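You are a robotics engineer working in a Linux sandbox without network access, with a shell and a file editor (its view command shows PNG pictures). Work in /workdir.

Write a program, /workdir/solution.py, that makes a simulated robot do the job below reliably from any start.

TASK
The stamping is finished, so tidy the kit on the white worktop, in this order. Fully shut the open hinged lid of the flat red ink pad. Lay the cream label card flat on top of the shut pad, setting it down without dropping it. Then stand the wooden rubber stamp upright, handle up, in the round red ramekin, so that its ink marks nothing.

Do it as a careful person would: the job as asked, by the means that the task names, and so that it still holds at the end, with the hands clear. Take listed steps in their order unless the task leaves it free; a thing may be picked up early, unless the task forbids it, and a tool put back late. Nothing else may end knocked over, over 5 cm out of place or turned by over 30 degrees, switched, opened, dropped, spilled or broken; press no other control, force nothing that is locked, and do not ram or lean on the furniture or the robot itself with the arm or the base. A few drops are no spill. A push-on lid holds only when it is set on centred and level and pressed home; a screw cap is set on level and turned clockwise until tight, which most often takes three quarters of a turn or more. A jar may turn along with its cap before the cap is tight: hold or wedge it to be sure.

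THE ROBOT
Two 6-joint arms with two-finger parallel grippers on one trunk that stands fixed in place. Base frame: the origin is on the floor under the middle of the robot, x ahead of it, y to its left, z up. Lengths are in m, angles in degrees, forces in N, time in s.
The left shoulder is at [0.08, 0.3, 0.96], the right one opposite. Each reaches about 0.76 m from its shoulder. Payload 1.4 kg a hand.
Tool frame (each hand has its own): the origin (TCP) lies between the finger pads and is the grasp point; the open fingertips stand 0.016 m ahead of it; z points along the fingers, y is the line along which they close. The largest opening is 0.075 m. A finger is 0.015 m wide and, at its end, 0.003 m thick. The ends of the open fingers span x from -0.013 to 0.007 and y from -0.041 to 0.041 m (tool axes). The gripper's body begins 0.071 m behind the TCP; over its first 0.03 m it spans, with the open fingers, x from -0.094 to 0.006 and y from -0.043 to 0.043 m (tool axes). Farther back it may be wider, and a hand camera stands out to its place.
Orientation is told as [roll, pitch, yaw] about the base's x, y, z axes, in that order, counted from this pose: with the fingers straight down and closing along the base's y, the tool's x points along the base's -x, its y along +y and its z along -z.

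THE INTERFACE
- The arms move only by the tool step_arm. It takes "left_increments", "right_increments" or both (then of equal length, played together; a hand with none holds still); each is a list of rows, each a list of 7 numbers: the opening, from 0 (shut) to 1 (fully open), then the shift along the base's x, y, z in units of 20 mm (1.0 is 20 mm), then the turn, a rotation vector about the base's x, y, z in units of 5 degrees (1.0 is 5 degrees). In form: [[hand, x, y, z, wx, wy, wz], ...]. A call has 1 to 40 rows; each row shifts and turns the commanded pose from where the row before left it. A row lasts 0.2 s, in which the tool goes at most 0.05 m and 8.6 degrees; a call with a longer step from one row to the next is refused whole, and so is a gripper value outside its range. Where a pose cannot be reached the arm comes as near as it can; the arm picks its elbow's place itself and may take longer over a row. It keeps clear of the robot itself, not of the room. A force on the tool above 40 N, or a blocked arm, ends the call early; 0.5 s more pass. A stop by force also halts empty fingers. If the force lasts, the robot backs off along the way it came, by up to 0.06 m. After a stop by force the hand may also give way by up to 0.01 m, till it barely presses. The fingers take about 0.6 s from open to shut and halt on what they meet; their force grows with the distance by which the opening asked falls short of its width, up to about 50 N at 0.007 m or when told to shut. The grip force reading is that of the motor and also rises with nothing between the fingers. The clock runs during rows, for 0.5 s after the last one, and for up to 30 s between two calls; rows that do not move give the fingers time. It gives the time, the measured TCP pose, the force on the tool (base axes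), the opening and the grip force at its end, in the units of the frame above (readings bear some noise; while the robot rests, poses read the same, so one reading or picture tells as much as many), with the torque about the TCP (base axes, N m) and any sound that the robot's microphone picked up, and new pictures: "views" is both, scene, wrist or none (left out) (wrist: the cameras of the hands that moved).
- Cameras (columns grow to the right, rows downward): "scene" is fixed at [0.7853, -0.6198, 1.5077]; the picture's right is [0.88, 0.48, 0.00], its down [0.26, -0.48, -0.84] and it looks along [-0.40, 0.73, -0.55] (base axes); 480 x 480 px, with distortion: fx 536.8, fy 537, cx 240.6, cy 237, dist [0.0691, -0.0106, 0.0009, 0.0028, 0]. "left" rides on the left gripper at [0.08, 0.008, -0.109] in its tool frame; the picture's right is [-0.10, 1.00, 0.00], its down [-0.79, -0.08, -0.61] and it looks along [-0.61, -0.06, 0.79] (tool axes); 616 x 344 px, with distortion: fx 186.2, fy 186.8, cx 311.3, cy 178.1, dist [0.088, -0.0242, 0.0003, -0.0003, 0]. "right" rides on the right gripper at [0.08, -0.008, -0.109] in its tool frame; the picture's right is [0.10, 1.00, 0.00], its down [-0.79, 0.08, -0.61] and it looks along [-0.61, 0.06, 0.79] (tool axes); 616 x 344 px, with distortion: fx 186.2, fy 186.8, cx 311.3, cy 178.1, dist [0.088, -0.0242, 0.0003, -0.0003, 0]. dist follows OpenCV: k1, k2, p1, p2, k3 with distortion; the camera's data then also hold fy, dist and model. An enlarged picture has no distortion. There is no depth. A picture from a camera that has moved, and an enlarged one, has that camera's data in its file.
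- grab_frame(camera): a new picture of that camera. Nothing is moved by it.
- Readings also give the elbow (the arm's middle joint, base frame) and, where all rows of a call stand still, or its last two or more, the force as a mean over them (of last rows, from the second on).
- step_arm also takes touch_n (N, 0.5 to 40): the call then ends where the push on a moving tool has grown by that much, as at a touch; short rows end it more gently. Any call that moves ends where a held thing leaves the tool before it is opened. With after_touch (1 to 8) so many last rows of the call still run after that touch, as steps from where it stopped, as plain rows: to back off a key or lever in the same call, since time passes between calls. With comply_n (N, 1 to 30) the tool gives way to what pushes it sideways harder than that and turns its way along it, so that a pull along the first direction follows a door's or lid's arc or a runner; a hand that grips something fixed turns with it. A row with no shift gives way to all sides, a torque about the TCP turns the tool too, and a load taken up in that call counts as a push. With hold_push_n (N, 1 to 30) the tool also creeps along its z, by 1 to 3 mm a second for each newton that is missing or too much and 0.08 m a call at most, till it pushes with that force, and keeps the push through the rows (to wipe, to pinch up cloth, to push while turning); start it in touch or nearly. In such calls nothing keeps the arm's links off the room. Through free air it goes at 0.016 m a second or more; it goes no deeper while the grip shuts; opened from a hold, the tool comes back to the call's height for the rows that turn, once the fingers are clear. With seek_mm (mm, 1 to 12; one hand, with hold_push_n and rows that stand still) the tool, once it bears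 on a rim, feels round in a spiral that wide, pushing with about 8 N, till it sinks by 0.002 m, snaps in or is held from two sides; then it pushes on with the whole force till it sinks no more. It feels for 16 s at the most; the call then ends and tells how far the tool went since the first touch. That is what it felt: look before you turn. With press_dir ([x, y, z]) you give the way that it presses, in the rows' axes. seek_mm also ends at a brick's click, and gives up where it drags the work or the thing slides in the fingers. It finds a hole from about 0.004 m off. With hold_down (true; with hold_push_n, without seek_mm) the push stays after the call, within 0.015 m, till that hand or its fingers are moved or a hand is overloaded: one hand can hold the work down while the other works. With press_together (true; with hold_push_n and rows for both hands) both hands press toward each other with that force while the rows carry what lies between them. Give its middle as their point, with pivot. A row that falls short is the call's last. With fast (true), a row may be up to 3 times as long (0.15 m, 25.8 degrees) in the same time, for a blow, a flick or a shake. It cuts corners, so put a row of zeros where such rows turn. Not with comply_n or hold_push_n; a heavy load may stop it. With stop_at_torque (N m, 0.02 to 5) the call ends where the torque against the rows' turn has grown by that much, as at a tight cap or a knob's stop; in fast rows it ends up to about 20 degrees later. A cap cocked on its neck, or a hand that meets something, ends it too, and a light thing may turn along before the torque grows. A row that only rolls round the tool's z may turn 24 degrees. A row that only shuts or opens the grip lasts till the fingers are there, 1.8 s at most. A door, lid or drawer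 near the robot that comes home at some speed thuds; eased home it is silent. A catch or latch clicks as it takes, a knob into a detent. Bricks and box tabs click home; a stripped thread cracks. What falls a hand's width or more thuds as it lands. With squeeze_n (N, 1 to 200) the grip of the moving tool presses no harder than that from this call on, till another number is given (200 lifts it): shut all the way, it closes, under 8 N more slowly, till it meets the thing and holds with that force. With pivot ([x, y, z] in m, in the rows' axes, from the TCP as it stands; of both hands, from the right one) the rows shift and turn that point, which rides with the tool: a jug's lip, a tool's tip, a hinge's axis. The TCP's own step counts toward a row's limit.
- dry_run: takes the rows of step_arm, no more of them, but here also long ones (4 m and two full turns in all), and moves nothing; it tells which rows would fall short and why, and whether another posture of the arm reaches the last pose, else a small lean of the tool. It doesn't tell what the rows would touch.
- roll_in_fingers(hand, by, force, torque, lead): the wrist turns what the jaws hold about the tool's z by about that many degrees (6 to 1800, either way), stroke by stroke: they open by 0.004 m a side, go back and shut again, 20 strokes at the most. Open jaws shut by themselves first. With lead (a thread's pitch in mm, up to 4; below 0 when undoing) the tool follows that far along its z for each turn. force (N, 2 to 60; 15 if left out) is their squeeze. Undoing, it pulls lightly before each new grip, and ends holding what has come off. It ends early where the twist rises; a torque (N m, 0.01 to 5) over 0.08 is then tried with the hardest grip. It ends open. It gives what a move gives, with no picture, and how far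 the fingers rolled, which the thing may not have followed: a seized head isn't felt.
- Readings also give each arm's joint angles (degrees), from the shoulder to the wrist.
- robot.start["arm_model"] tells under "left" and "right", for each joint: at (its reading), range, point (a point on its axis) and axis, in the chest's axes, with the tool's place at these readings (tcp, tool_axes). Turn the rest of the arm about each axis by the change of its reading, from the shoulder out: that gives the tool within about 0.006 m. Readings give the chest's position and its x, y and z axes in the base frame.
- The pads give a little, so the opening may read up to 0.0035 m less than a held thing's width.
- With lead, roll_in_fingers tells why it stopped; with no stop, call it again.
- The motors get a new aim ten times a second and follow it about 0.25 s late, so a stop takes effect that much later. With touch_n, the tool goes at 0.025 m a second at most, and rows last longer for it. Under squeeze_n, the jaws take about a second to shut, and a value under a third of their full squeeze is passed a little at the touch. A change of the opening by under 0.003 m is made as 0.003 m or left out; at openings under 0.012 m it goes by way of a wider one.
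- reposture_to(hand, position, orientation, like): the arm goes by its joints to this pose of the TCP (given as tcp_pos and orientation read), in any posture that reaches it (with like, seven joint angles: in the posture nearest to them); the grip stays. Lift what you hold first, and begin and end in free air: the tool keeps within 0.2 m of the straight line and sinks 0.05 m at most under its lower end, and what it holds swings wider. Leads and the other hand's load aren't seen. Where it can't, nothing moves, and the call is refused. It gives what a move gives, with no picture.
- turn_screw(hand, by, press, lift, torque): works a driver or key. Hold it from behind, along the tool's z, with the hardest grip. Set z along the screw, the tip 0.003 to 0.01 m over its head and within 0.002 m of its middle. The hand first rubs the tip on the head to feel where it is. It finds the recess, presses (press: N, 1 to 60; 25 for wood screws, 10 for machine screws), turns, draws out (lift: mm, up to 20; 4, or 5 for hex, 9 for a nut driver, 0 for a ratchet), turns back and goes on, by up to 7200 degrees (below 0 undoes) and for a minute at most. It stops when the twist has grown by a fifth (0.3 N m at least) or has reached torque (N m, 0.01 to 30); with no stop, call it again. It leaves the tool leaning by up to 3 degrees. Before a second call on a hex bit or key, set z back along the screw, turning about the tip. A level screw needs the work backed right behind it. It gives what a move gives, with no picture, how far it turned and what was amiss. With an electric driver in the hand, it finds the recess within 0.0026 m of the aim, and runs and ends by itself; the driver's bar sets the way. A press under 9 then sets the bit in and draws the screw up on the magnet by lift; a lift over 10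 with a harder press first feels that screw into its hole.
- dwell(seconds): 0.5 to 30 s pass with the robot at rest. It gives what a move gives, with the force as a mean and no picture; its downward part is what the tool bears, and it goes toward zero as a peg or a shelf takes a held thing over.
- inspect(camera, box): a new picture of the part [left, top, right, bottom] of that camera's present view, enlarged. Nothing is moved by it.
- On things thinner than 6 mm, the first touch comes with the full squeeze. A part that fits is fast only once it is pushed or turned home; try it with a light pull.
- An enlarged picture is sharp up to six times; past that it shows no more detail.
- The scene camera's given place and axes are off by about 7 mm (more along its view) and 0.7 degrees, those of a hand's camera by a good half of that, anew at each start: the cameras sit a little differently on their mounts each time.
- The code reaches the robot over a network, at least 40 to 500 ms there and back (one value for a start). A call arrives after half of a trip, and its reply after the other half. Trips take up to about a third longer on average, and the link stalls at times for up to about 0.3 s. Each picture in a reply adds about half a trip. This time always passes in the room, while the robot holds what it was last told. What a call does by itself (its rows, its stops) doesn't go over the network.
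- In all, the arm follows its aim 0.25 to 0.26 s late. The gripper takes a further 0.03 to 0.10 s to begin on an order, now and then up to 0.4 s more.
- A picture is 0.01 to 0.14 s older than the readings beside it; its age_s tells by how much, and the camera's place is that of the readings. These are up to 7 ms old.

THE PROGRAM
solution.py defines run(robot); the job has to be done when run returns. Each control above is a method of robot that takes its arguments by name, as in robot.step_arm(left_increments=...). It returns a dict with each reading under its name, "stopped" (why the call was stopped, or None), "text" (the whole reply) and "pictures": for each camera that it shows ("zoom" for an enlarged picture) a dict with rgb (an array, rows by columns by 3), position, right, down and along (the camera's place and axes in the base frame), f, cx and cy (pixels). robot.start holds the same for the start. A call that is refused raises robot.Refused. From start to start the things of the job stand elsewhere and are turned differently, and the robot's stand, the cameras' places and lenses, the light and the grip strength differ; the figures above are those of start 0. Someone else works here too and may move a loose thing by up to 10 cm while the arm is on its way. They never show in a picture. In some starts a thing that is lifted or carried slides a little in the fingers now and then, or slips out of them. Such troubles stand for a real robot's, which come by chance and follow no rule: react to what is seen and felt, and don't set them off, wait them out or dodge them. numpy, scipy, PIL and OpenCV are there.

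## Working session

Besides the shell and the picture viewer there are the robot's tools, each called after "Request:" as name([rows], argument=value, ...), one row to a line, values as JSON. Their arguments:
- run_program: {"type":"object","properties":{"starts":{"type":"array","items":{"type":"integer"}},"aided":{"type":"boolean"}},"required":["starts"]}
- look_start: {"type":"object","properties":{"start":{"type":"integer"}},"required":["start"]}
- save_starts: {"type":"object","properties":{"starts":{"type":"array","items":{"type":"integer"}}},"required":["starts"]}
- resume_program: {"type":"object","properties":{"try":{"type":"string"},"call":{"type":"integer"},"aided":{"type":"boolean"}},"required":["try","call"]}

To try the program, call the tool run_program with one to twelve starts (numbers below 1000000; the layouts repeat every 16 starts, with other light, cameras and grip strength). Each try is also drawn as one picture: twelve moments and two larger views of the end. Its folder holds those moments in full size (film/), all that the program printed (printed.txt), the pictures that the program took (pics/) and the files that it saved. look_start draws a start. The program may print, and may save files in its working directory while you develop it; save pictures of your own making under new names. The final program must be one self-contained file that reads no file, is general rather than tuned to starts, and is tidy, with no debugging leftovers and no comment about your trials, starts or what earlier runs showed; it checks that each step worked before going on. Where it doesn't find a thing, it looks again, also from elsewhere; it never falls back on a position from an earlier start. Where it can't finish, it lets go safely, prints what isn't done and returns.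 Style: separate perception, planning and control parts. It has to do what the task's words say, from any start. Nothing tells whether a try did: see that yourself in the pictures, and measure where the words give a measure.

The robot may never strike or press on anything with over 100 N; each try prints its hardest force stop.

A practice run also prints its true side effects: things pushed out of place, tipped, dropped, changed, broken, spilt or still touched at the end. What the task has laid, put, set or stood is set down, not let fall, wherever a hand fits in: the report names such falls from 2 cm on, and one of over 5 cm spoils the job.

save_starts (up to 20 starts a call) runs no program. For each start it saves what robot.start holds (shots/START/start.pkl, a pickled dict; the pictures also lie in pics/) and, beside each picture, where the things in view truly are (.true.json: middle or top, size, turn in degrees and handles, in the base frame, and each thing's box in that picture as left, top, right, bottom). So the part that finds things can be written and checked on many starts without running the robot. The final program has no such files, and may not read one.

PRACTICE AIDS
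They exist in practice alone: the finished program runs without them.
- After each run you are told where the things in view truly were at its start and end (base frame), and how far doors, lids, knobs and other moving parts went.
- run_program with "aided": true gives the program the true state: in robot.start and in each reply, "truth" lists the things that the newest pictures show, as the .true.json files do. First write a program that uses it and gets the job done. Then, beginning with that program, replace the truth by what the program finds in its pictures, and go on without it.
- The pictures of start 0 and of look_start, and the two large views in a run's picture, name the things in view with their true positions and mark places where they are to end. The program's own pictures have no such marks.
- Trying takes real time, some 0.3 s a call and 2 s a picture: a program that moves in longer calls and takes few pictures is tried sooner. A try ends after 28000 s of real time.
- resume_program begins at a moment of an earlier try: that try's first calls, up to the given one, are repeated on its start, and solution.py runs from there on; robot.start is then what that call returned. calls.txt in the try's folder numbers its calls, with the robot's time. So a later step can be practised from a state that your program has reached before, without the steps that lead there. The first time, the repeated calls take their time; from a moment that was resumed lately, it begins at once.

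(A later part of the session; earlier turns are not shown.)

```bash
cd /workdir && cat src/00_head.py src/10_geometry.py src/20_shapes.py
```

```text
"""Shut the ink pad, lay the label card on it and stand the rubber stamp in the ramekin.

Perception fits the outlines of simple solids to the pictures and fuses the fits in one Kalman
filter, which also learns how far the hands and cameras are from where they are read. Planning
picks arm, posture and way by reach and clearance. Control plays poses on the soft arms and
corrects them by the readings. The job does the three steps and looks at the result of each.

Poses are 4 x 4 matrices. Places are in the worktop frame: the base frame's axes, with z counted
from the worktop. Lengths are in m and angles in degrees; a twist is a small pose change as a
rotation vector in degrees followed by a shift in mm.
"""
from contextlib import suppress
from dataclasses import dataclass
from itertools import product

import cv2
import numpy as np
from scipy.linalg import block_diag
from scipy.spatial.transform import Rotation

# ======================================================================================
# Geometry and kinematics
# ======================================================================================

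SIDES = ("left", "right")
AHEAD, LEFT, UP = np.eye(3)
FINGERS_DOWN = np.diag([-1.0, 1.0, -1.0])
FULL_OPENING = 0.075
TIP = np.array([0.0, 0.0, 0.016])


def rotation(vector):
    return cv2.Rodrigues(np.radians(np.asarray(vector, float)))[0]


def rotation_vector(matrix):
    return Rotation.from_matrix(matrix).as_rotvec(degrees=True)


def frame(axes=np.eye(3), origin=(0.0, 0.0, 0.0)):
    pose = np.eye(4)
    pose[:3, :3], pose[:3, 3] = axes, origin
    return pose


def inverse(pose):
    return frame(pose[:3, :3].T, -pose[:3, :3].T @ pose[:3, 3])


def apply(pose, points):
    return np.asarray(points, float) @ pose[:3, :3].T + pose[:3, 3]


def shifted(pose, shift):
    return frame(pose[:3, :3], pose[:3, 3] + shift)


def twist(values):
    return frame(rotation(values[:3]), values[3:6] / 1000)


def untwist(pose):
    return np.r_[rotation_vector(pose[:3, :3]), pose[:3, 3] * 1000]


def gap_between(a, b):
    """Distance and angle between two poses."""
    change = untwist(inverse(a) @ b)
    return np.linalg.norm(change[3:]) / 1000, np.linalg.norm(change[:3])


def standing(origin, yaw):
    return frame(rotation(UP * yaw), origin)


def bearing(vector):
    return np.degrees(np.arctan2(vector[1], vector[0]))


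def heading(yaw):
    return rotation(UP * yaw)[:, 0]


def yaw_of(pose):
    return bearing(pose[:3, 0])


def tilt_of(pose):
    return np.degrees(np.arccos(np.clip(pose[2, 2], -1, 1)))


def righting(pose):
    """The least turn that brings a pose's z axis upright."""
    axis = np.cross(pose[:3, 2], UP)
    return rotation(axis / max(np.linalg.norm(axis), 1e-9) * tilt_of(pose))


def wrapped(angle, period=360):
    return (angle + period / 2) % period - period / 2


def tool_axes(azimuth, lean, roll=0):
    """Fingers leaning from straight down toward an azimuth, then rolled about themselves."""
    return rotation(UP * azimuth) @ rotation(-LEFT * lean) @ rotation(UP * roll) @ FINGERS_DOWN


def box(low, high, bevel=0.0):
    """Corner points of a box whose edges are rounded by the bevel."""
    signs = np.array(list(product((-1, 1), repeat=3)))
    middle, half = np.add(low, high) / 2, np.subtract(high, low) / 2
    if not bevel:
        return middle + signs * half
    ways = [np.array(way) / np.linalg.norm(way) for way in product((0, 1), repeat=3) if any(way)]
    return np.vstack([middle + signs * (half - bevel + bevel * way) for way in ways])


def lathe(*profile, count=36):
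    """Points of a body of revolution about z, from (radius, height) pairs."""
    turn = np.linspace(0, 2 * np.pi, count, endpoint=False)
    return np.vstack([np.c_[r * np.cos(turn), r * np.sin(turn), np.full(count, z)]
                      for r, z in profile])


class Kinematics:
    """One arm in the base frame: a turret, three parallel pitch joints, a swing and a roll."""

    def __init__(self, model, chest):
        used = [0, 1, 3, 4, 5, 6]
        points, axes = np.array(model["point"])[used] + chest, np.array(model["axis"])[used]
        tool = frame(np.array(model["tool_axes"]).T, np.array(model["tcp"]) + chest)
        wrist = points[4] + axes[4] * ((points[5] - points[4]) @ axes[4])
        self.foot = np.r_[points[0][:2], points[1][2]]
        self.offset = np.linalg.norm(points[1] - self.foot)
        self.lengths = np.linalg.norm(np.diff([*points[1:4], wrist], axis=0), axis=1)
        self.wrist_in_tool = apply(inverse(tool), wrist)
        senses = np.sign([axes[0][2], 1, 1, 1, -axes[4] @ tool[:3, 0], -axes[5] @ tool[:3, 2]])
        travel = np.array(model["range"])[used] - np.array(model["at"])[used, None]
        ends = self.joints(tool)[:, None] + senses[:, None] * travel
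        self.low, self.high = ends.min(1), ends.max(1)
        self.low[2] = max(self.low[2], 12)

    def joints(self, pose):
        """Joint angles that reach the pose, with a straight elbow where it lies too far."""
        wrist = apply(pose, self.wrist_in_tool) - self.foot
        turret = np.arctan2(wrist[1], wrist[0])
        axes = rotation(-UP * np.degrees(turret)) @ pose[:3, :3]
        pitch = np.arctan2(axes[0, 2], axes[2, 2]) % (2 * np.pi)
        swing = np.arcsin(np.clip(axes[1, 2], -1, 1))
        roll = np.arctan2(-axes[1, 0], axes[1, 1])
        upper, fore, last = self.lengths
        out = np.hypot(wrist[0], wrist[1]) - self.offset - last * np.sin(pitch)
        rise = wrist[2] - last * np.cos(pitch)
        bend = np.arccos(np.clip((out**2 + rise**2 - upper**2 - fore**2) / (2 * upper * fore), -1, 1))
        shoulder = np.arctan2(out, rise) - np.arctan2(fore * np.sin(bend), upper + fore * np.cos(bend))
        return np.degrees([turret, shoulder, bend, pitch - shoulder - bend, swing, roll])

    def chain(self, joints):
        """The tool's pose, and a point and the direction of each joint's axis."""
        axes = rotation(UP * joints[0])
        points, ways = [self.foot, self.foot + axes[:, 0] * self.offset], [UP]
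        for angle, length in zip(joints[1:4], self.lengths):
            axes = axes @ rotation(LEFT * angle)
            points.append(points[-1] + axes[:, 2] * length)
            ways.append(axes[:, 1])
        ways.append(-axes[:, 0])
        axes = axes @ rotation(-AHEAD * joints[4]) @ rotation(-UP * joints[5])
        tool = frame(axes, points[-1] - axes @ self.wrist_in_tool)
        return tool, np.array(points + points[-1:]), np.array(ways + [-axes[:, 2]])

    def pose(self, joints):
        return self.chain(joints)[0]

    def margin(self, joints):
        """Degrees left to the nearest joint limit."""
        return min((joints - self.low).min(), (self.high - joints).min())


# ======================================================================================
# Perception: what the things look like
# ======================================================================================

PAD_HALF = np.array([0.055, 0.0375])
PAD_HEIGHT = 0.018
HINGE = np.array([0.0, 0.0353, 0.009])
LID_LENGTH, LID_THICKNESS = 0.073, 0.009
CARD_HALF = np.array([0.0425, 0.0275])
RAMEKIN_RADIUS, RAMEKIN_HEIGHT, RAMEKIN_FLOOR = 0.0455, 0.0465, 0.008
STAMP_HALF = np.array([0.031, 0.016])
KNOB_HEIGHT, KNOB_RADIUS = 0.061, 0.016


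def lid_frame(angle):
    return frame(rotation(-AHEAD * angle), HINGE)


@dataclass
class Outline:
    """Points along a thing's silhouette in one picture."""
    points: np.ndarray
    on_lid: np.ndarray
    pixels: np.ndarray
    normals: np.ndarray

    def where(self, keep):
        return Outline(self.points[keep], self.on_lid[keep], self.pixels[keep], self.normals[keep])

    def joined(self, other):
        return Outline(*(np.concatenate(pair) for pair in zip(vars(self).values(), vars(other).values())))


class Silhouette:
    """The picture of one convex solid."""

    def __init__(self, view, pose, corners, on_lid=False):
        pixels = view.project(apply(pose, corners))
        order = cv2.convexHull(pixels.astype(np.float32), returnPoints=False)[:, 0]
        self.corners, self.pixels, self.on_lid = corners[order], pixels[order], on_lid
        sides = np.roll(self.pixels, -1, axis=0) - self.pixels
        self.lengths = np.linalg.norm(sides, axis=1) + 1e-9
        self.normals = sides[:, ::-1] * [1, -1] / self.lengths[:, None]

    def covers(self, pixels, margin=0):
        return (pixels @ self.normals.T - (self.pixels * self.normals).sum(1)).max(1) < margin

    def outline(self, view, pose):
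        ends = np.cumsum(self.lengths)
        count = int(np.clip(ends[-1] / 3, 10, 70))
        along = (np.arange(count) + 0.5) * ends[-1] / count
        side = np.searchsorted(ends, along)
        share = ((ends[side] - along) / self.lengths[side])[:, None]
        points = self.corners[side] * share + np.roll(self.corners, -1, axis=0)[side] * (1 - share)
        return Outline(points, np.full(count, self.on_lid), view.project(apply(pose, points)),
                       self.normals[side])


@dataclass
class Shape:
    """A thing of one colour made of convex solids, in a frame at the middle of its foot."""
    colour: str
    solids: list
    period: float = 360
    lid: np.ndarray = None
    hole: np.ndarray = None
    trusted: object = None
    covered_by: tuple = ("dark",)

    def silhouettes(self, view, pose, angle):
        solids = [(solid, False) for solid in self.solids]
        if self.lid is not None:
            solids.append((apply(lid_frame(angle), self.lid), True))
        return [Silhouette(view, pose, solid, on_lid) for solid, on_lid in solids
                if apply(pose, solid)[:, 2].min() > 0.02]

    def outline(self, view, pose, angle, screens=()):
        """Where the thing's colour should end, given its pose in the camera's frame and what hides it."""
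        whole = Outline(np.zeros((0, 3)), np.zeros(0, bool), np.zeros((0, 2)), np.zeros((0, 2)))
        parts = self.silhouettes(view, pose, angle)
        for part in parts:
            line = part.outline(view, pose)
            for other in parts:
                if other is not part:
                    line = line.where(~other.covers(line.pixels + 1.5 * line.normals))
            whole = whole.joined(line)
        if self.hole is not None and parts:
            hole = Silhouette(view, pose, self.hole)
            rim = hole.outline(view, pose)
            rim.normals = -rim.normals
            whole = whole.where(~hole.covers(whole.pixels - 3 * whole.normals))
            walled = np.any([part.covers(rim.pixels - 3 * rim.normals) for part in parts], axis=0)
            whole = whole.joined(rim.where(walled))
        for screen in screens:
            whole = whole.where(~screen.covers(whole.pixels, margin=3))
        return whole.where(self.trusted(whole.points)) if self.trusted else whole


def finger_end(sense):
    face = [(-0.0058, 0.0169), (-0.0179, 0.0036), (-0.0281, -0.012), (0.006, -0.012), (0.0055, 0.0169)]
    back = [(0.0055, 0.0405, 0.0169), (0.006, 0.0452, -0.012)]
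    return np.array([(x, FULL_OPENING / 2, z) for x, z in face] + back) * [1, sense, 1]


SHAPES = {
    "pad": Shape(
        "red",
        [box((-0.0543, -0.0371, 0), (0.0543, 0.0336, 0.0094), 0.0012),
         box((-0.05, -0.032, 0.005), (0.05, 0.032, 0.013))],
        lid=box((-0.0545, -LID_LENGTH, 0), (0.0545, -0.0012, 0.0087), 0.0012),
        covered_by=("dark", "cream")),
    "ramekin": Shape(
        "red",
        [lathe((0.0408, 0), (0.0425, 0.003), (0.0439, 0.037)),
         lathe((RAMEKIN_RADIUS, 0.037), (RAMEKIN_RADIUS, 0.0445), (0.044, RAMEKIN_HEIGHT))],
        period=1, hole=lathe((0.0415, RAMEKIN_HEIGHT))),
    "stamp": Shape(
        "wood",
        [box((-0.0307, -0.0149, 0.0039), (0.0307, 0.0149, 0.0162), 0.002),
         lathe((0.0086, 0.0162), (0.0073, 0.0352), count=16),
         lathe((0.0073, 0.0352), (0.0142, 0.053), (0.0158, KNOB_HEIGHT), (0.0148, 0.067),
               (0.0097, 0.073), (0.0002, 0.077), count=20)],
        period=180, trusted=lambda points: (points[:, 2] > 0.013) | (abs(points[:, 0]) > 0.028)),
    "card": Shape("cream", [box((*-CARD_HALF, 0), (*CARD_HALF, 0.001))], period=180),
    "edge": Shape("bright", [box((0, y, 0), (0.03, y + 0.06, 0)) for y in np.arange(-0.12, 0.36, 0.06)],
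                  trusted=lambda points: points[:, 0] < 1e-6, covered_by=()),
    "fingers": Shape("dark", [finger_end(1), finger_end(-1)],
                     trusted=lambda points: points[:, 2] > -0.008, covered_by=()),
}
THINGS = ("pad", "ramekin", "stamp", "card")
```

```bash
cd /workdir && cat src/22_view.py src/24_belief.py
```

```text
# ======================================================================================
# Perception: pictures
# ======================================================================================

NOMINAL_WORKTOP = 0.91
EDGE_BLEED = 0.3  # pixels by which the white ground eats into a thing's outline
SEARCH_AREA = np.mgrid[0.30:0.76:0.004, -0.24:0.60:0.004, 0:1].reshape(3, -1).T


def ramp(values, zero, one):
    return np.clip((values - zero) / (one - zero), 0, 1)


def sample(image, pixels, outside=0.0):
    flat = pixels.reshape(len(pixels), -1, 2).astype(np.float32)
    if not flat.size:
        return np.zeros(pixels.shape[:-1] + image.shape[2:])
    values = cv2.remap(image, flat, None, cv2.INTER_LINEAR, borderValue=outside)
    return values.reshape(pixels.shape[:-1] + image.shape[2:])


def camera_pose(picture):
    u, _, v = np.linalg.svd(np.c_[picture["right"], picture["down"], picture["along"]])
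    return frame(u @ v, picture["position"])


class View:
    """One picture, rid of its distortion, balanced to the white worktop and sorted by colour."""

    def __init__(self, camera, picture):
        self.camera, self.given = camera, camera_pose(picture)
        self.focal = np.array([picture["f"], picture.get("fy", picture["f"])])
        self.centre = np.array([picture["cx"], picture["cy"]])
        self.size = picture["rgb"].shape[1::-1]
        rgb, self.blank = self._undistorted(picture)
        self._sort_colours(cv2.GaussianBlur(rgb, (0, 0), 0.6) / self._white(rgb))

    def _undistorted(self, picture):
        lens = np.r_[np.c_[np.diag(self.focal), self.centre], [[0, 0, 1]]]
        source = cv2.initUndistortRectifyMap(lens, np.array(picture.get("dist", np.zeros(5))), None, lens,
                                             self.size, cv2.CV_32FC2)[0]
        rgb = cv2.remap(picture["rgb"], source, None, cv2.INTER_CUBIC).astype(np.float32)
        return rgb, (~self.shows(source)).astype(np.float32)

    def _white(self, rgb):
        area = SEARCH_AREA[(abs(SEARCH_AREA[:, :2] - (0.55, 0.15)) < (0.16, 0.22)).all(1)]
        pixels = self.pixels_of(self.given, area + UP * NOMINAL_WORKTOP)
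        pixels = pixels[self.shows(pixels)].astype(int)
        colours = rgb[pixels[:, 1], pixels[:, 0]] if len(pixels) > 100 else rgb.reshape(-1, 3)[::37]
        brightness = colours.min(1)
        return np.maximum(np.median(colours[brightness >= np.median(brightness)], axis=0), 1)

    def _sort_colours(self, image):
        r, g, b = cv2.split(image)
        red, yellow = np.log((r + 0.04) / (g + 0.04)), np.log((g + 0.04) / (b + 0.04))
        self.chroma, self.light = np.dstack([r - g, g - b]), image.min(2)
        self.colours = {
            "red": (ramp(red, 0.25, 0.6) * ramp(yellow, -0.22, -0.12)
                    * ramp(yellow - 0.35 * red, 0.15, 0.05) * ramp(r, 0.1, 0.18)),
            "wood": ramp(red, 0.1, 0.22) * ramp(red, 0.8, 0.6) * ramp(yellow, 0.15, 0.3) * ramp(r, 0.15, 0.25),
            "cream": ramp(yellow, 0.02, 0.10) * ramp(yellow, 0.34, 0.24) * ramp(red, 0.22, 0.14) * ramp(g, 0.35, 0.5),
            "pink": ramp(red, 0.2, 0.3) * ramp(yellow, -0.12, -0.2) * ramp(g, 0.2, 0.3),
            "dark": ramp(image.max(2), 0.5, 0.3) * ramp(red, 0.4, 0.25),
            "bright": 4 * np.log(self.light + 0.04),
        }

    def project(self, points):
        return points[..., :2] / np.maximum(points[..., 2:], 1e-3) * self.focal + self.centre

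    def pixels_of(self, camera, points):
        return self.project(apply(inverse(camera), points))

    def shows(self, pixels):
        return ((pixels >= 1) & (pixels <= np.subtract(self.size, 2))).all(-1)

    def pixels_per_mm(self, points):
        return self.focal[0] / max(np.median(points[:, 2]), 0.03) / 1000

    def hides(self, shape, line):
        """Which outline points lie beyond the picture or behind something else."""
        inner, outer = line.pixels - 2.5 * line.normals, line.pixels + 2.5 * line.normals
        covers = [sample(self.blank, inner, 1), sample(self.blank, outer, 1)]
        if shape.colour != "dark":
            covers += [sample(self.colours[other], inner) for other in ("red", "wood", "cream", "pink", "dark")
                       if other != shape.colour]
        covers += [sample(self.colours[other], outer) for other in shape.covered_by]
        return np.max(covers, axis=0) > 0.6

    def edges(self, shape, line, reach):
        """How far out along its normal each outline point finds the colour's end, and whether it does."""
        def across(image, steps, outside=0.0):
            return sample(image, line.pixels[:, None] + steps[..., None] * line.normals[:, None], outside)

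        def windows(values):
            return np.lib.stride_tricks.sliding_window_view(values, 7, axis=1)

        steps = np.arange(-reach - 3, reach + 4)
        fall = windows(across(self.colours[shape.colour], steps)) @ np.array([1, 1, 1, 0, -1, -1, -1]) / 3
        fall *= windows(across(self.blank, steps, 1)).max(2) < 0.5
        for other in shape.covered_by:
            fall *= windows(across(self.colours[other], steps)).max(2) < 0.6
        best = (np.minimum(fall, 1 + fall / 20) * (1 - 0.4 * (steps[3:-3] / reach) ** 2)).argmax(1)
        shift = steps[3:-3][best].astype(float)
        signal = self.light[..., None] if shape.colour in ("dark", "bright") else self.chroma
        fine = np.arange(-3, 3.1, 0.5)
        for _ in range(2):
            profile = across(signal, shift[:, None] + fine)
            profile = profile - profile[:, -2:].mean(1, keepdims=True)
            contrast = profile[:, :2].mean(1, keepdims=True)
            share = np.clip((profile * contrast).sum(2) / ((contrast**2).sum(2) + 1e-9), 0, 1)
            shift += np.clip((share[:, 1:] + share[:, :-1]).sum(1) / 4 - 3, -1.5, 1.5)
        return shift + EDGE_BLEED, fall[np.arange(len(best)), best] > 0.35


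# ======================================================================================
# Perception: fitting a shape to a picture
# ======================================================================================

@dataclass
class Fit:
    """A shape laid on a picture, with what the picture says of a further change to it.

    The change is a twist, a turn of the lid and a swelling of the outline in mm; `rows` times
    the change should equal `wanted`, up to unit noise.
    """
    pose: np.ndarray
    angle: float
    rows: np.ndarray
    wanted: np.ndarray
    swelling: float
    agreement: float
    coverage: float


def outline_slopes(view, pose, line, scale):
    """Pixels that each outline point moves outward per unit of change (see Fit)."""
    points = apply(pose, line.points)
    sideways = line.normals * view.focal / points[:, 2:]
    pull = np.c_[sideways, -(sideways * points[:, :2]).sum(1) / points[:, 2]] @ pose[:3, :3]
    lid = -np.cross(line.points - HINGE, pull)[:, 0] * line.on_lid
    return np.c_[np.radians(np.cross(line.points, pull)), pull / 1000, np.radians(lid), np.full(len(lid), scale)]


def fit_shape(view, shape, pose, angle, spread, screens=()):
    """Pull a shape onto its edges from a pose in the camera's frame, known with the covariance `spread`."""
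    line = shape.outline(view, pose, angle, screens)
    if view.shows(line.pixels).sum() < 8:
        return None
    scale = view.pixels_per_mm(apply(pose, line.points[view.shows(line.pixels)]))
    noise = np.hypot(0.4, 0.35 * scale)
    stiffness = np.linalg.inv(block_diag(spread, (noise / scale) ** 2))
    change = np.zeros(8)
    for reach_mm in (10, 10, 6, 4, 2.5, 2):
        reach = int(max(3, reach_mm * scale))
        now, lid = pose @ twist(change), angle + change[6]
        line = shape.outline(view, now, lid, screens)
        shift, found = view.edges(shape, line, reach)
        if found.sum() < 8:
            return None
        slopes = outline_slopes(view, now, line, scale)
        wanted, step = shift - scale * change[7], np.zeros(8)
        for softness in (reach / 2, reach / 4, reach / 8):
            left_over = (wanted - slopes @ step) / max(softness, 1.5 * noise)
            weights = found / (1 + left_over**2) / noise**2 * min(1, 30 / found.sum())
            step = np.linalg.solve(slopes.T * weights @ slopes + stiffness,
                                   slopes.T * weights @ wanted - stiffness @ change)
        change += step
    agreeing = found & (abs(wanted - slopes @ step) < 2.5 * noise)
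    expected = agreeing | ~view.hides(shape, line)
    reduced = np.linalg.qr(np.c_[slopes, shift] * np.sqrt(weights * agreeing)[:, None], mode="r")[:8]
    return Fit(now, lid, reduced[:, :8], reduced[:, 8], noise / scale,
               agreeing.sum() / max(expected.sum(), 1), agreeing.mean())


def likely_places(view, camera, shape, postures, area):
    """The best few guesses (pose, lid angle) for a shape in any posture and yaw over the area."""
    colour = view.colours[shape.colour]
    area = area[view.shows(view.pixels_of(camera, area))]
    if not len(area):
        return []
    distance = cv2.distanceTransform((colour < 0.5).astype(np.uint8), cv2.DIST_L2, 3)
    points = apply(inverse(camera), area + UP * 0.01)
    area = area[sample(distance, view.project(points), 1e3) * points[:, 2] / view.focal[0] < 0.02]
    cells, cell_of = np.unique(np.floor(area[:, :2] / 0.08), axis=0, return_inverse=True)
    guesses = []
    for cell in range(len(cells)):
        places = area[cell_of.ravel() == cell]
        middle = places.mean(0)
        offsets = (places - middle) @ camera[:3, :3]
        depth = max(2.0, 4 * view.pixels_per_mm(apply(inverse(camera), places)))
        best = (0.2, None, None)
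        for (posture, angle), yaw in product(postures, np.arange(0, shape.period, 12)):
            pose = inverse(camera) @ standing(middle, yaw) @ posture
            line = shape.outline(view, pose, angle)
            line = line.where(slice(None, None, len(line.points) // 40 + 1))
            if len(line.points) < 8:
                continue
            pixels = view.project(apply(pose, line.points) + offsets[:, None])
            scores = sum(sample(colour, pixels - k * line.normals) - sample(colour, pixels + k * line.normals)
                         for k in (depth / 2, depth)).mean(1) / 2
            if scores.max() > best[0]:
                best = (scores.max(), standing(places[scores.argmax()], yaw) @ posture, angle)
        if best[1] is not None:
            guesses.append(best)
    return [guess[1:] for guess in sorted(guesses, key=lambda guess: -guess[0])[:4]]


def likely_edge(view, camera):
    """Where the worktop ends toward the robot: the first steady fall of brightness from within."""
    xs = np.arange(0.48, 0.24, -0.002)
    points = np.stack(np.meshgrid(xs, np.arange(-0.05, 0.35, 0.01), [0.0], indexing="ij"), -1)[:, :, 0]
    pixels = view.pixels_of(camera, points)
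    light = np.where(view.shows(pixels), sample(view.colours["bright"], pixels), np.nan)
    fall = light[:-8] - light[8:]
    share = (fall > 0.5).sum(1) / np.maximum(np.isfinite(fall).sum(1), 12)
    steady = np.flatnonzero(share > 0.6)
    if not len(steady):
        return []
    first = steady[steady < steady[0] + 8]
    return [(standing((xs[4:-4][first].mean(), 0, 0), 0), 0.0)]


# ======================================================================================
# Perception: one filter for the things, the cameras and the hands
# ======================================================================================

AT_REST = np.array([0.15, 0.15, 20, 30, 30, 0.3, 10])
IN_HAND = np.array([5, 5, 5, 4, 4, 4, 10])
ASKEW = np.array([8, 8, 20, 15, 15, 6, 10])
FIT_FLOOR = np.array([0.3, 0.3, 0.3, 0.3, 0.3, 0.3, 0.7])
FIT_SLACK = np.array([1, 1, 4, 4, 4, 1, 3])
HAND_DRIFT = np.array([0.4, 0.4, 0.4, 1.5, 1.5, 1.5])
SURPRISE = 30


@dataclass
class Thing:
    """A thing's rough pose, on the worktop or in the hand that holds it; the filter holds the rest."""
    pose: np.ndarray
    angle: float = 0.0
    holder: str = None
    askew: bool = False


def read_pose(reply, side):
    axes = Rotation.from_euler("xyz", reply[side + "_orientation"], degrees=True).as_matrix()
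    return frame(axes @ FINGERS_DOWN, reply[side + "_tcp_pos"])


class Belief:
    """An iterated Kalman filter over the errors of the cameras, the hands and the things' poses."""

    def __init__(self, start):
        chest = np.array(start["chest position"])
        self.arms = {side: Kinematics(start["arm_model"][side], chest) for side in SIDES}
        self.readings = {side: read_pose(start, side) for side in SIDES}
        self.mounts = {side: inverse(self.readings[side]) @ camera_pose(start["pictures"][side]) for side in SIDES}
        self.things, self.slots, self.pink_votes = {}, {}, np.zeros(len(SEARCH_AREA))
        self.state, self.covariance = np.zeros(0), np.zeros((0, 0))
        self._renew("worktop", [8])
        self._renew("scene", [0.5, 0.5, 0.5, 5, 5, 8])
        for side in SIDES:
            self._renew(side + " joints", [0.5, 0.5, 0.5, 0.5, 0.5, 0.7, 0.7])
            self._renew(side + " tool", [3, 3, 3, 4, 4, 4])
            self._renew(side + " drift", HAND_DRIFT)
            self._renew(side + " mount", [0.25, 0.25, 0.25, 2.4, 2.4, 4.5])

    def _renew(self, name, deviations):
        """Start a block of the state afresh, unrelated to the others."""
        if name not in self.slots:
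            self.slots[name] = np.arange(len(deviations)) + len(self.state)
            self.state = np.r_[self.state, np.zeros(len(deviations))]
            self.covariance = block_diag(self.covariance, np.eye(len(deviations)))
        slot = self.slots[name]
        self.state[slot] = self.covariance[slot] = self.covariance[:, slot] = 0
        self.covariance[slot, slot] = np.square(deviations)

    def _block(self, name, state):
        return (self.state if state is None else state)[self.slots[name]]

    # ---- where things are

    def _lowered(self, pose, state=None):
        return shifted(pose, -UP * (NOMINAL_WORKTOP + self._block("worktop", state)[0] / 1000))

    def hand(self, side, reading=None, state=None):
        """Where the tool truly is when it is read at a pose (now, if none is given)."""
        arm, errors = self.arms[side], self._block(side + " joints", state)
        reading = self.readings[side] if reading is None else reading
        joints = arm.joints(reading)
        stretch = np.linalg.norm(reading[:2, 3] - arm.foot[:2]) / 0.5
        bent = joints + np.r_[errors[:5], 0] + np.r_[0, errors[5:], 0, 0, 0] * stretch
        pose = arm.pose(bent) @ inverse(arm.pose(joints)) @ reading
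        slack = self._block(side + " tool", state) + self._block(side + " drift", state)
        return self._lowered(pose @ twist(slack), state)

    def reading_for(self, side, pose):
        """The reading at which the tool truly is at a pose."""
        reading = shifted(pose, UP * NOMINAL_WORKTOP)
        for _ in range(2):
            reading = reading @ inverse(self.hand(side, reading)) @ pose
        return reading

    def camera(self, name, given, state=None):
        if name == "scene":
            return self._lowered(given @ twist(self._block("scene", state)), state)
        hand = self.hand(name, given @ inverse(self.mounts[name]), state)
        return hand @ self.mounts[name] @ twist(self._block(name + " mount", state))

    def pose(self, name, state=None):
        thing = self.things[name]
        pose = thing.pose @ twist(self._block(name, state))
        return self.hand(thing.holder, state=state) @ pose if thing.holder else pose

    def place(self, name):
        return self.pose(name)[:3, 3]

    def angle(self, name, state=None):
        return self.things[name].angle + self._block(name, state)[6]

    def holder(self, name):
        return self.things[name].holder if name in self.things else None

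    def grip(self, name):
        """A held thing's pose in the tool's frame."""
        return self.things[name].pose @ twist(self._block(name, None))

    # ---- what happens between pictures

    def moved_to(self, side, reading):
        """Take a new reading; what was learnt of the hand's drift fades with the way gone."""
        distance, turn = gap_between(self.readings[side], reading)
        kept, slot = np.exp(-distance / 0.3 - turn / 60), self.slots[side + " drift"]
        self.state[slot] *= kept
        self.covariance[slot] *= kept
        self.covariance[:, slot] *= kept
        self.covariance[slot, slot] += (1 - kept**2) * HAND_DRIFT**2
        self.readings[side] = reading

    def expect(self, name, pose, angle=0.0, holder=None, askew=False):
        """Forget what was known of a thing and expect it near a pose; a lid at 0 degrees is latched."""
        self.things[name] = Thing(inverse(self.hand(holder)) @ pose if holder else pose, angle, holder, askew)
        deviations = IN_HAND if holder else ASKEW if askew else AT_REST
        self._renew(name, deviations if angle else np.r_[deviations[:6], 0.1])

    def expect_fingers(self, side):
        self.things["fingers"] = Thing(np.eye(4), holder=side)
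        self._renew("fingers", np.full(7, 0.2))

    def unsettle(self, name):
        """A thing has been touched: it is no longer known to be just where it was."""
        thing = self.things[name]
        self.expect(name, self.pose(name), thing.angle and self.angle(name), thing.holder, thing.askew)

    # ---- what pictures tell

    def _change(self, view, name, pose, angle, state):
        """The twist and lid turn from a pose in the camera's frame to the one that the state implies."""
        seen = inverse(self.camera(view.camera, view.given, state)) @ self.pose(name, state)
        return np.r_[untwist(inverse(pose) @ seen), self.angle(name, state) - angle]

    def _slopes(self, view, name, pose, angle, state):
        owners = {view.camera, self.things[name].holder, name, "worktop"}
        change, slopes = self._change(view, name, pose, angle, state), np.zeros((7, len(state)))
        for block, slot in self.slots.items():
            if block in owners or block.split()[0] in owners:
                for index in slot:
                    nudged = state + 0.01 * (np.arange(len(state)) == index)
                    slopes[:, index] = (self._change(view, name, pose, angle, nudged) - change) / 0.01
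        return change, slopes

    def forecast(self, view, name):
        """A thing's pose in the camera's frame, its lid angle and their covariance."""
        pose, angle = inverse(self.camera(view.camera, view.given)) @ self.pose(name), self.angle(name)
        slopes = self._slopes(view, name, pose, angle, self.state)[1]
        return pose, angle, slopes @ self.covariance @ slopes.T + np.diag(FIT_SLACK**2)

    def _evidence(self, view, name, fit, state):
        change, slopes = self._slopes(view, name, fit.pose, fit.angle, state)
        rows = fit.rows[:, :7]
        noise = np.eye(8) + fit.rows * np.r_[FIT_FLOOR, fit.swelling] ** 2 @ fit.rows.T
        return fit.wanted - rows @ (change + slopes @ (self.state - state)), rows @ slopes, noise

    def _stacked(self, evidence):
        errors, slopes, noises = zip(*evidence)
        slopes = np.vstack(slopes)
        return np.concatenate(errors), slopes, slopes @ self.covariance @ slopes.T + block_diag(*noises)

    def _surprise(self, evidence):
        if not evidence:
            return 0.0
        errors, _, spread = self._stacked(evidence)
        return errors @ np.linalg.solve(spread, errors)

    def misfits(self, view, fits):
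        """The things whose fits contradict what is known, given the other fits in the picture."""
        evidence = {name: self._evidence(view, name, fit, self.state) for name, fit in fits.items()}
        odd = []
        while evidence:
            rest = {name: self._surprise([e for other, e in evidence.items() if other != name]) for name in evidence}
            worst = min(rest, key=rest.get)
            if self._surprise(list(evidence.values())) - rest[worst] < SURPRISE:
                break
            odd.append(worst)
            del evidence[worst]
        return odd

    def learn(self, view, fits):
        if not fits:
            return
        state = self.state
        for _ in range(2):
            errors, slopes, spread = self._stacked([self._evidence(view, *item, state) for item in fits.items()])
            gain = np.linalg.solve(spread, slopes @ self.covariance).T
            state = self.state + gain @ errors
        self.state = state
        self.covariance = self.covariance - gain @ spread @ gain.T
```

```bash
cd /workdir && cat src/26_eyes.py
```

```text
# ======================================================================================
# Perception: looking
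# ======================================================================================

NOTABLE_SHIFT, NOTABLE_TURN = 0.005, 6
SEARCH_RADIUS = 0.18


class Eyes:
    """Takes pictures, finds the things in them and keeps the belief up to date."""

    def __init__(self, robot):
        self.robot, self.belief = robot, Belief(robot.start)
        self.cameras = {name: robot.start["pictures"][name] for name in ("scene", *SIDES)}
        self.fingers_seen, self.moved = set(), set()

    def look(self, camera, sought=()):
        """Study a whole picture; returns the names of the things seen."""
        self.cameras[camera] = self.robot.grab_frame(camera=camera)["pictures"][camera]
        return self.study(View(camera, self.cameras[camera]), sought)

    def zoom(self, camera, place, sought=(), half_width=0.14):
        """Study an enlarged picture of the surroundings of a place, if the camera has it in view."""
        view = self._enlarged(camera, place, half_width)
        return self.study(view, sought) if view else set()

    def measure_fingers(self, side):
        """Find a hand's open fingertips in its picture: they tell how its camera is mounted."""
        if side in self.fingers_seen:
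            return
        view = self._enlarged(side, apply(self.belief.hand(side), (-0.006, 0, 0.006)), 0.034)
        self.belief.expect_fingers(side)
        fit = self._fit(view, "fingers", "fingers")
        if fit and fit.coverage > 0.85 and not self.belief.misfits(view, {"fingers": fit}):
            self.belief.learn(view, {"fingers": fit})
            self.fingers_seen.add(side)

    def _enlarged(self, camera, place, half_width):
        belief, lens = self.belief, self.cameras[camera]
        given = camera_pose(lens) if camera == "scene" else belief.readings[camera] @ belief.mounts[camera]
        x, y, depth = apply(inverse(belief.camera(camera, given)), place)
        size = np.array(lens["rgb"].shape[1::-1])
        pixel = np.array([x, y]) / max(depth, 1e-3) * lens["f"] + (lens["cx"], lens["cy"])
        if depth < 0.05 or (pixel < 0).any() or (pixel > size).any():
            return None
        window = size * min(1, 2 * half_width * lens["f"] / depth / size.min())
        corner = np.clip(pixel - window / 2, 0, size - window)
        reply = self.robot.inspect(camera=camera, box=[int(v) for v in (*corner, *(corner + window))])
        return View(camera, reply["pictures"]["zoom"])

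    def study(self, view, sought=()):
        """Follow the known things in a view and search it for those that are sought or missing."""
        belief, fits, guesses = self.belief, {}, {}
        camera = belief.camera(view.camera, view.given)
        over_worktop = camera[0, 3] > (belief.place("edge")[0] if "edge" in belief.things else 0.40)
        for name in (*THINGS, "edge") if over_worktop else THINGS:
            fit = self._fit(view, name, name) if name in belief.things else None
            due = name in THINGS and name in belief.things and view.shows(view.pixels_of(camera, belief.place(name)))
            if (name in sought or due) and not (fit and fit.agreement > 0.85 and fit.coverage > 0.5):
                found, guess = self._search(view, name, 0.5 if name in sought else 0.7)
                if found and not (fit and fit.coverage * fit.agreement > found.coverage * found.agreement - 0.1):
                    fit, guesses[name] = found, guess
            if fit and fit.agreement > 0.7 and fit.coverage > 0.3:
                fits[name] = fit
        seen = self._take_in(view, fits, guesses)
        pink = cv2.erode(view.colours["pink"], np.ones((3, 3)))
        belief.pink_votes += sample(pink, view.pixels_of(camera, SEARCH_AREA)) > 0.7
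        return seen

    def _take_in(self, view, fits, guesses):
        """Learn from the fits; a thing that is new or plainly elsewhere is placed afresh."""
        belief = self.belief
        known = {name: fit for name, fit in fits.items() if name in belief.things}
        odd = belief.misfits(view, known)
        belief.learn(view, {name: fit for name, fit in known.items() if name not in odd})
        fresh = {name: fit for name, fit in fits.items() if name not in known or name in odd and fit.coverage > 0.5}
        before = {name: belief.pose(name) for name in fresh if name in known}
        for name in fresh:
            if name in guesses:
                belief.expect(name, *guesses[name])
            else:
                belief.unsettle(name)
        belief.learn(view, fresh)
        for name, pose in before.items():
            distance, turn = gap_between(pose, belief.pose(name))
            if distance > NOTABLE_SHIFT or turn > NOTABLE_TURN and name != "ramekin":
                self.moved.add(name)
        return set(fits) - (set(odd) - set(fresh))

    def _fit(self, view, name, slot):
        """Fit a thing's shape, starting from where the belief has it under the slot's name."""
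        belief, shape = self.belief, SHAPES[name]
        camera, place = belief.camera(view.camera, view.given), belief.place(slot)

        def screens(other):
            rise = belief.place(other)[2] - place[2]
            nearer = np.linalg.norm(belief.place(other) - camera[:3, 3]) < np.linalg.norm(place - camera[:3, 3])
            return SHAPES[other].colour == shape.colour or (rise > 0 if abs(rise) > 0.004 else nearer)

        others = [other for other in THINGS if name != "fingers" and other != name and other in belief.things]
        parts = [part for other in filter(screens, others)
                 for part in SHAPES[other].silhouettes(view, inverse(camera) @ belief.pose(other), belief.angle(other))]
        return fit_shape(view, shape, *belief.forecast(view, slot), parts)

    def _search(self, view, name, coverage):
        """The best convincing fit anywhere that the thing can be, and the guess that led to it."""
        best = (None, None)
        for guess in self._guesses(view, name):
            self.belief.expect("guess", *guess)
            fit = self._fit(view, name, "guess")
            if (fit and fit.agreement > 0.78 and fit.coverage > (best[0].coverage if best[0] else coverage)
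                    and not self.belief.misfits(view, {"guess": fit})):
                best = (fit, guess)
        return best

    def _guesses(self, view, name):
        """Poses, each with a lid angle and a holder, from which to try a fit."""
        belief, known = self.belief, self.belief.things.get(name)
        camera = belief.camera(view.camera, view.given)
        if name == "edge":
            return likely_edge(view, camera)
        if known and known.holder:
            hand = belief.hand(known.holder)
            return [(shifted(hand @ frame(rotation(LEFT * turn)) @ belief.grip(name), -UP * sunk), 0, known.holder)
                    for turn in (0, -14, 14) for sunk in (0, 0.008)]
        angles = (0,) if name != "pad" or known and not known.angle else (92, 2, 60, 125) if known else (92, 2)
        guesses = likely_places(view, camera, SHAPES[name], [(np.eye(4), angle) for angle in angles], self._area(name))
        for number, (pose, angle) in enumerate(guesses):
            if known and angle < 45:
                turn = yaw_of(belief.pose(name)) - yaw_of(pose)
                guesses[number] = pose @ standing((0, 0, 0), turn - wrapped(turn, min(SHAPES[name].period, 180))), angle
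        return guesses

    def _area(self, name):
        """The places where a thing may stand, each at the height of what is there to stand on."""
        belief, area = self.belief, SEARCH_AREA.copy()
        if "edge" in belief.things:
            area = area[apply(inverse(belief.pose("edge")), area)[:, 0] > -0.008]
        if name in belief.things:
            area = area[np.linalg.norm(area[:, :2] - belief.place(name)[:2], axis=1) < SEARCH_RADIUS]
        if name == "card" and "pad" in belief.things and belief.angle("pad") < 45:
            area[(abs(apply(inverse(belief.pose("pad")), area)[:, :2]) < PAD_HALF).all(1), 2] = PAD_HEIGHT
        if name == "stamp" and "ramekin" in belief.things:
            area[np.linalg.norm(area - belief.place("ramekin"), axis=1) < 0.03, 2] = RAMEKIN_FLOOR
        return area
```

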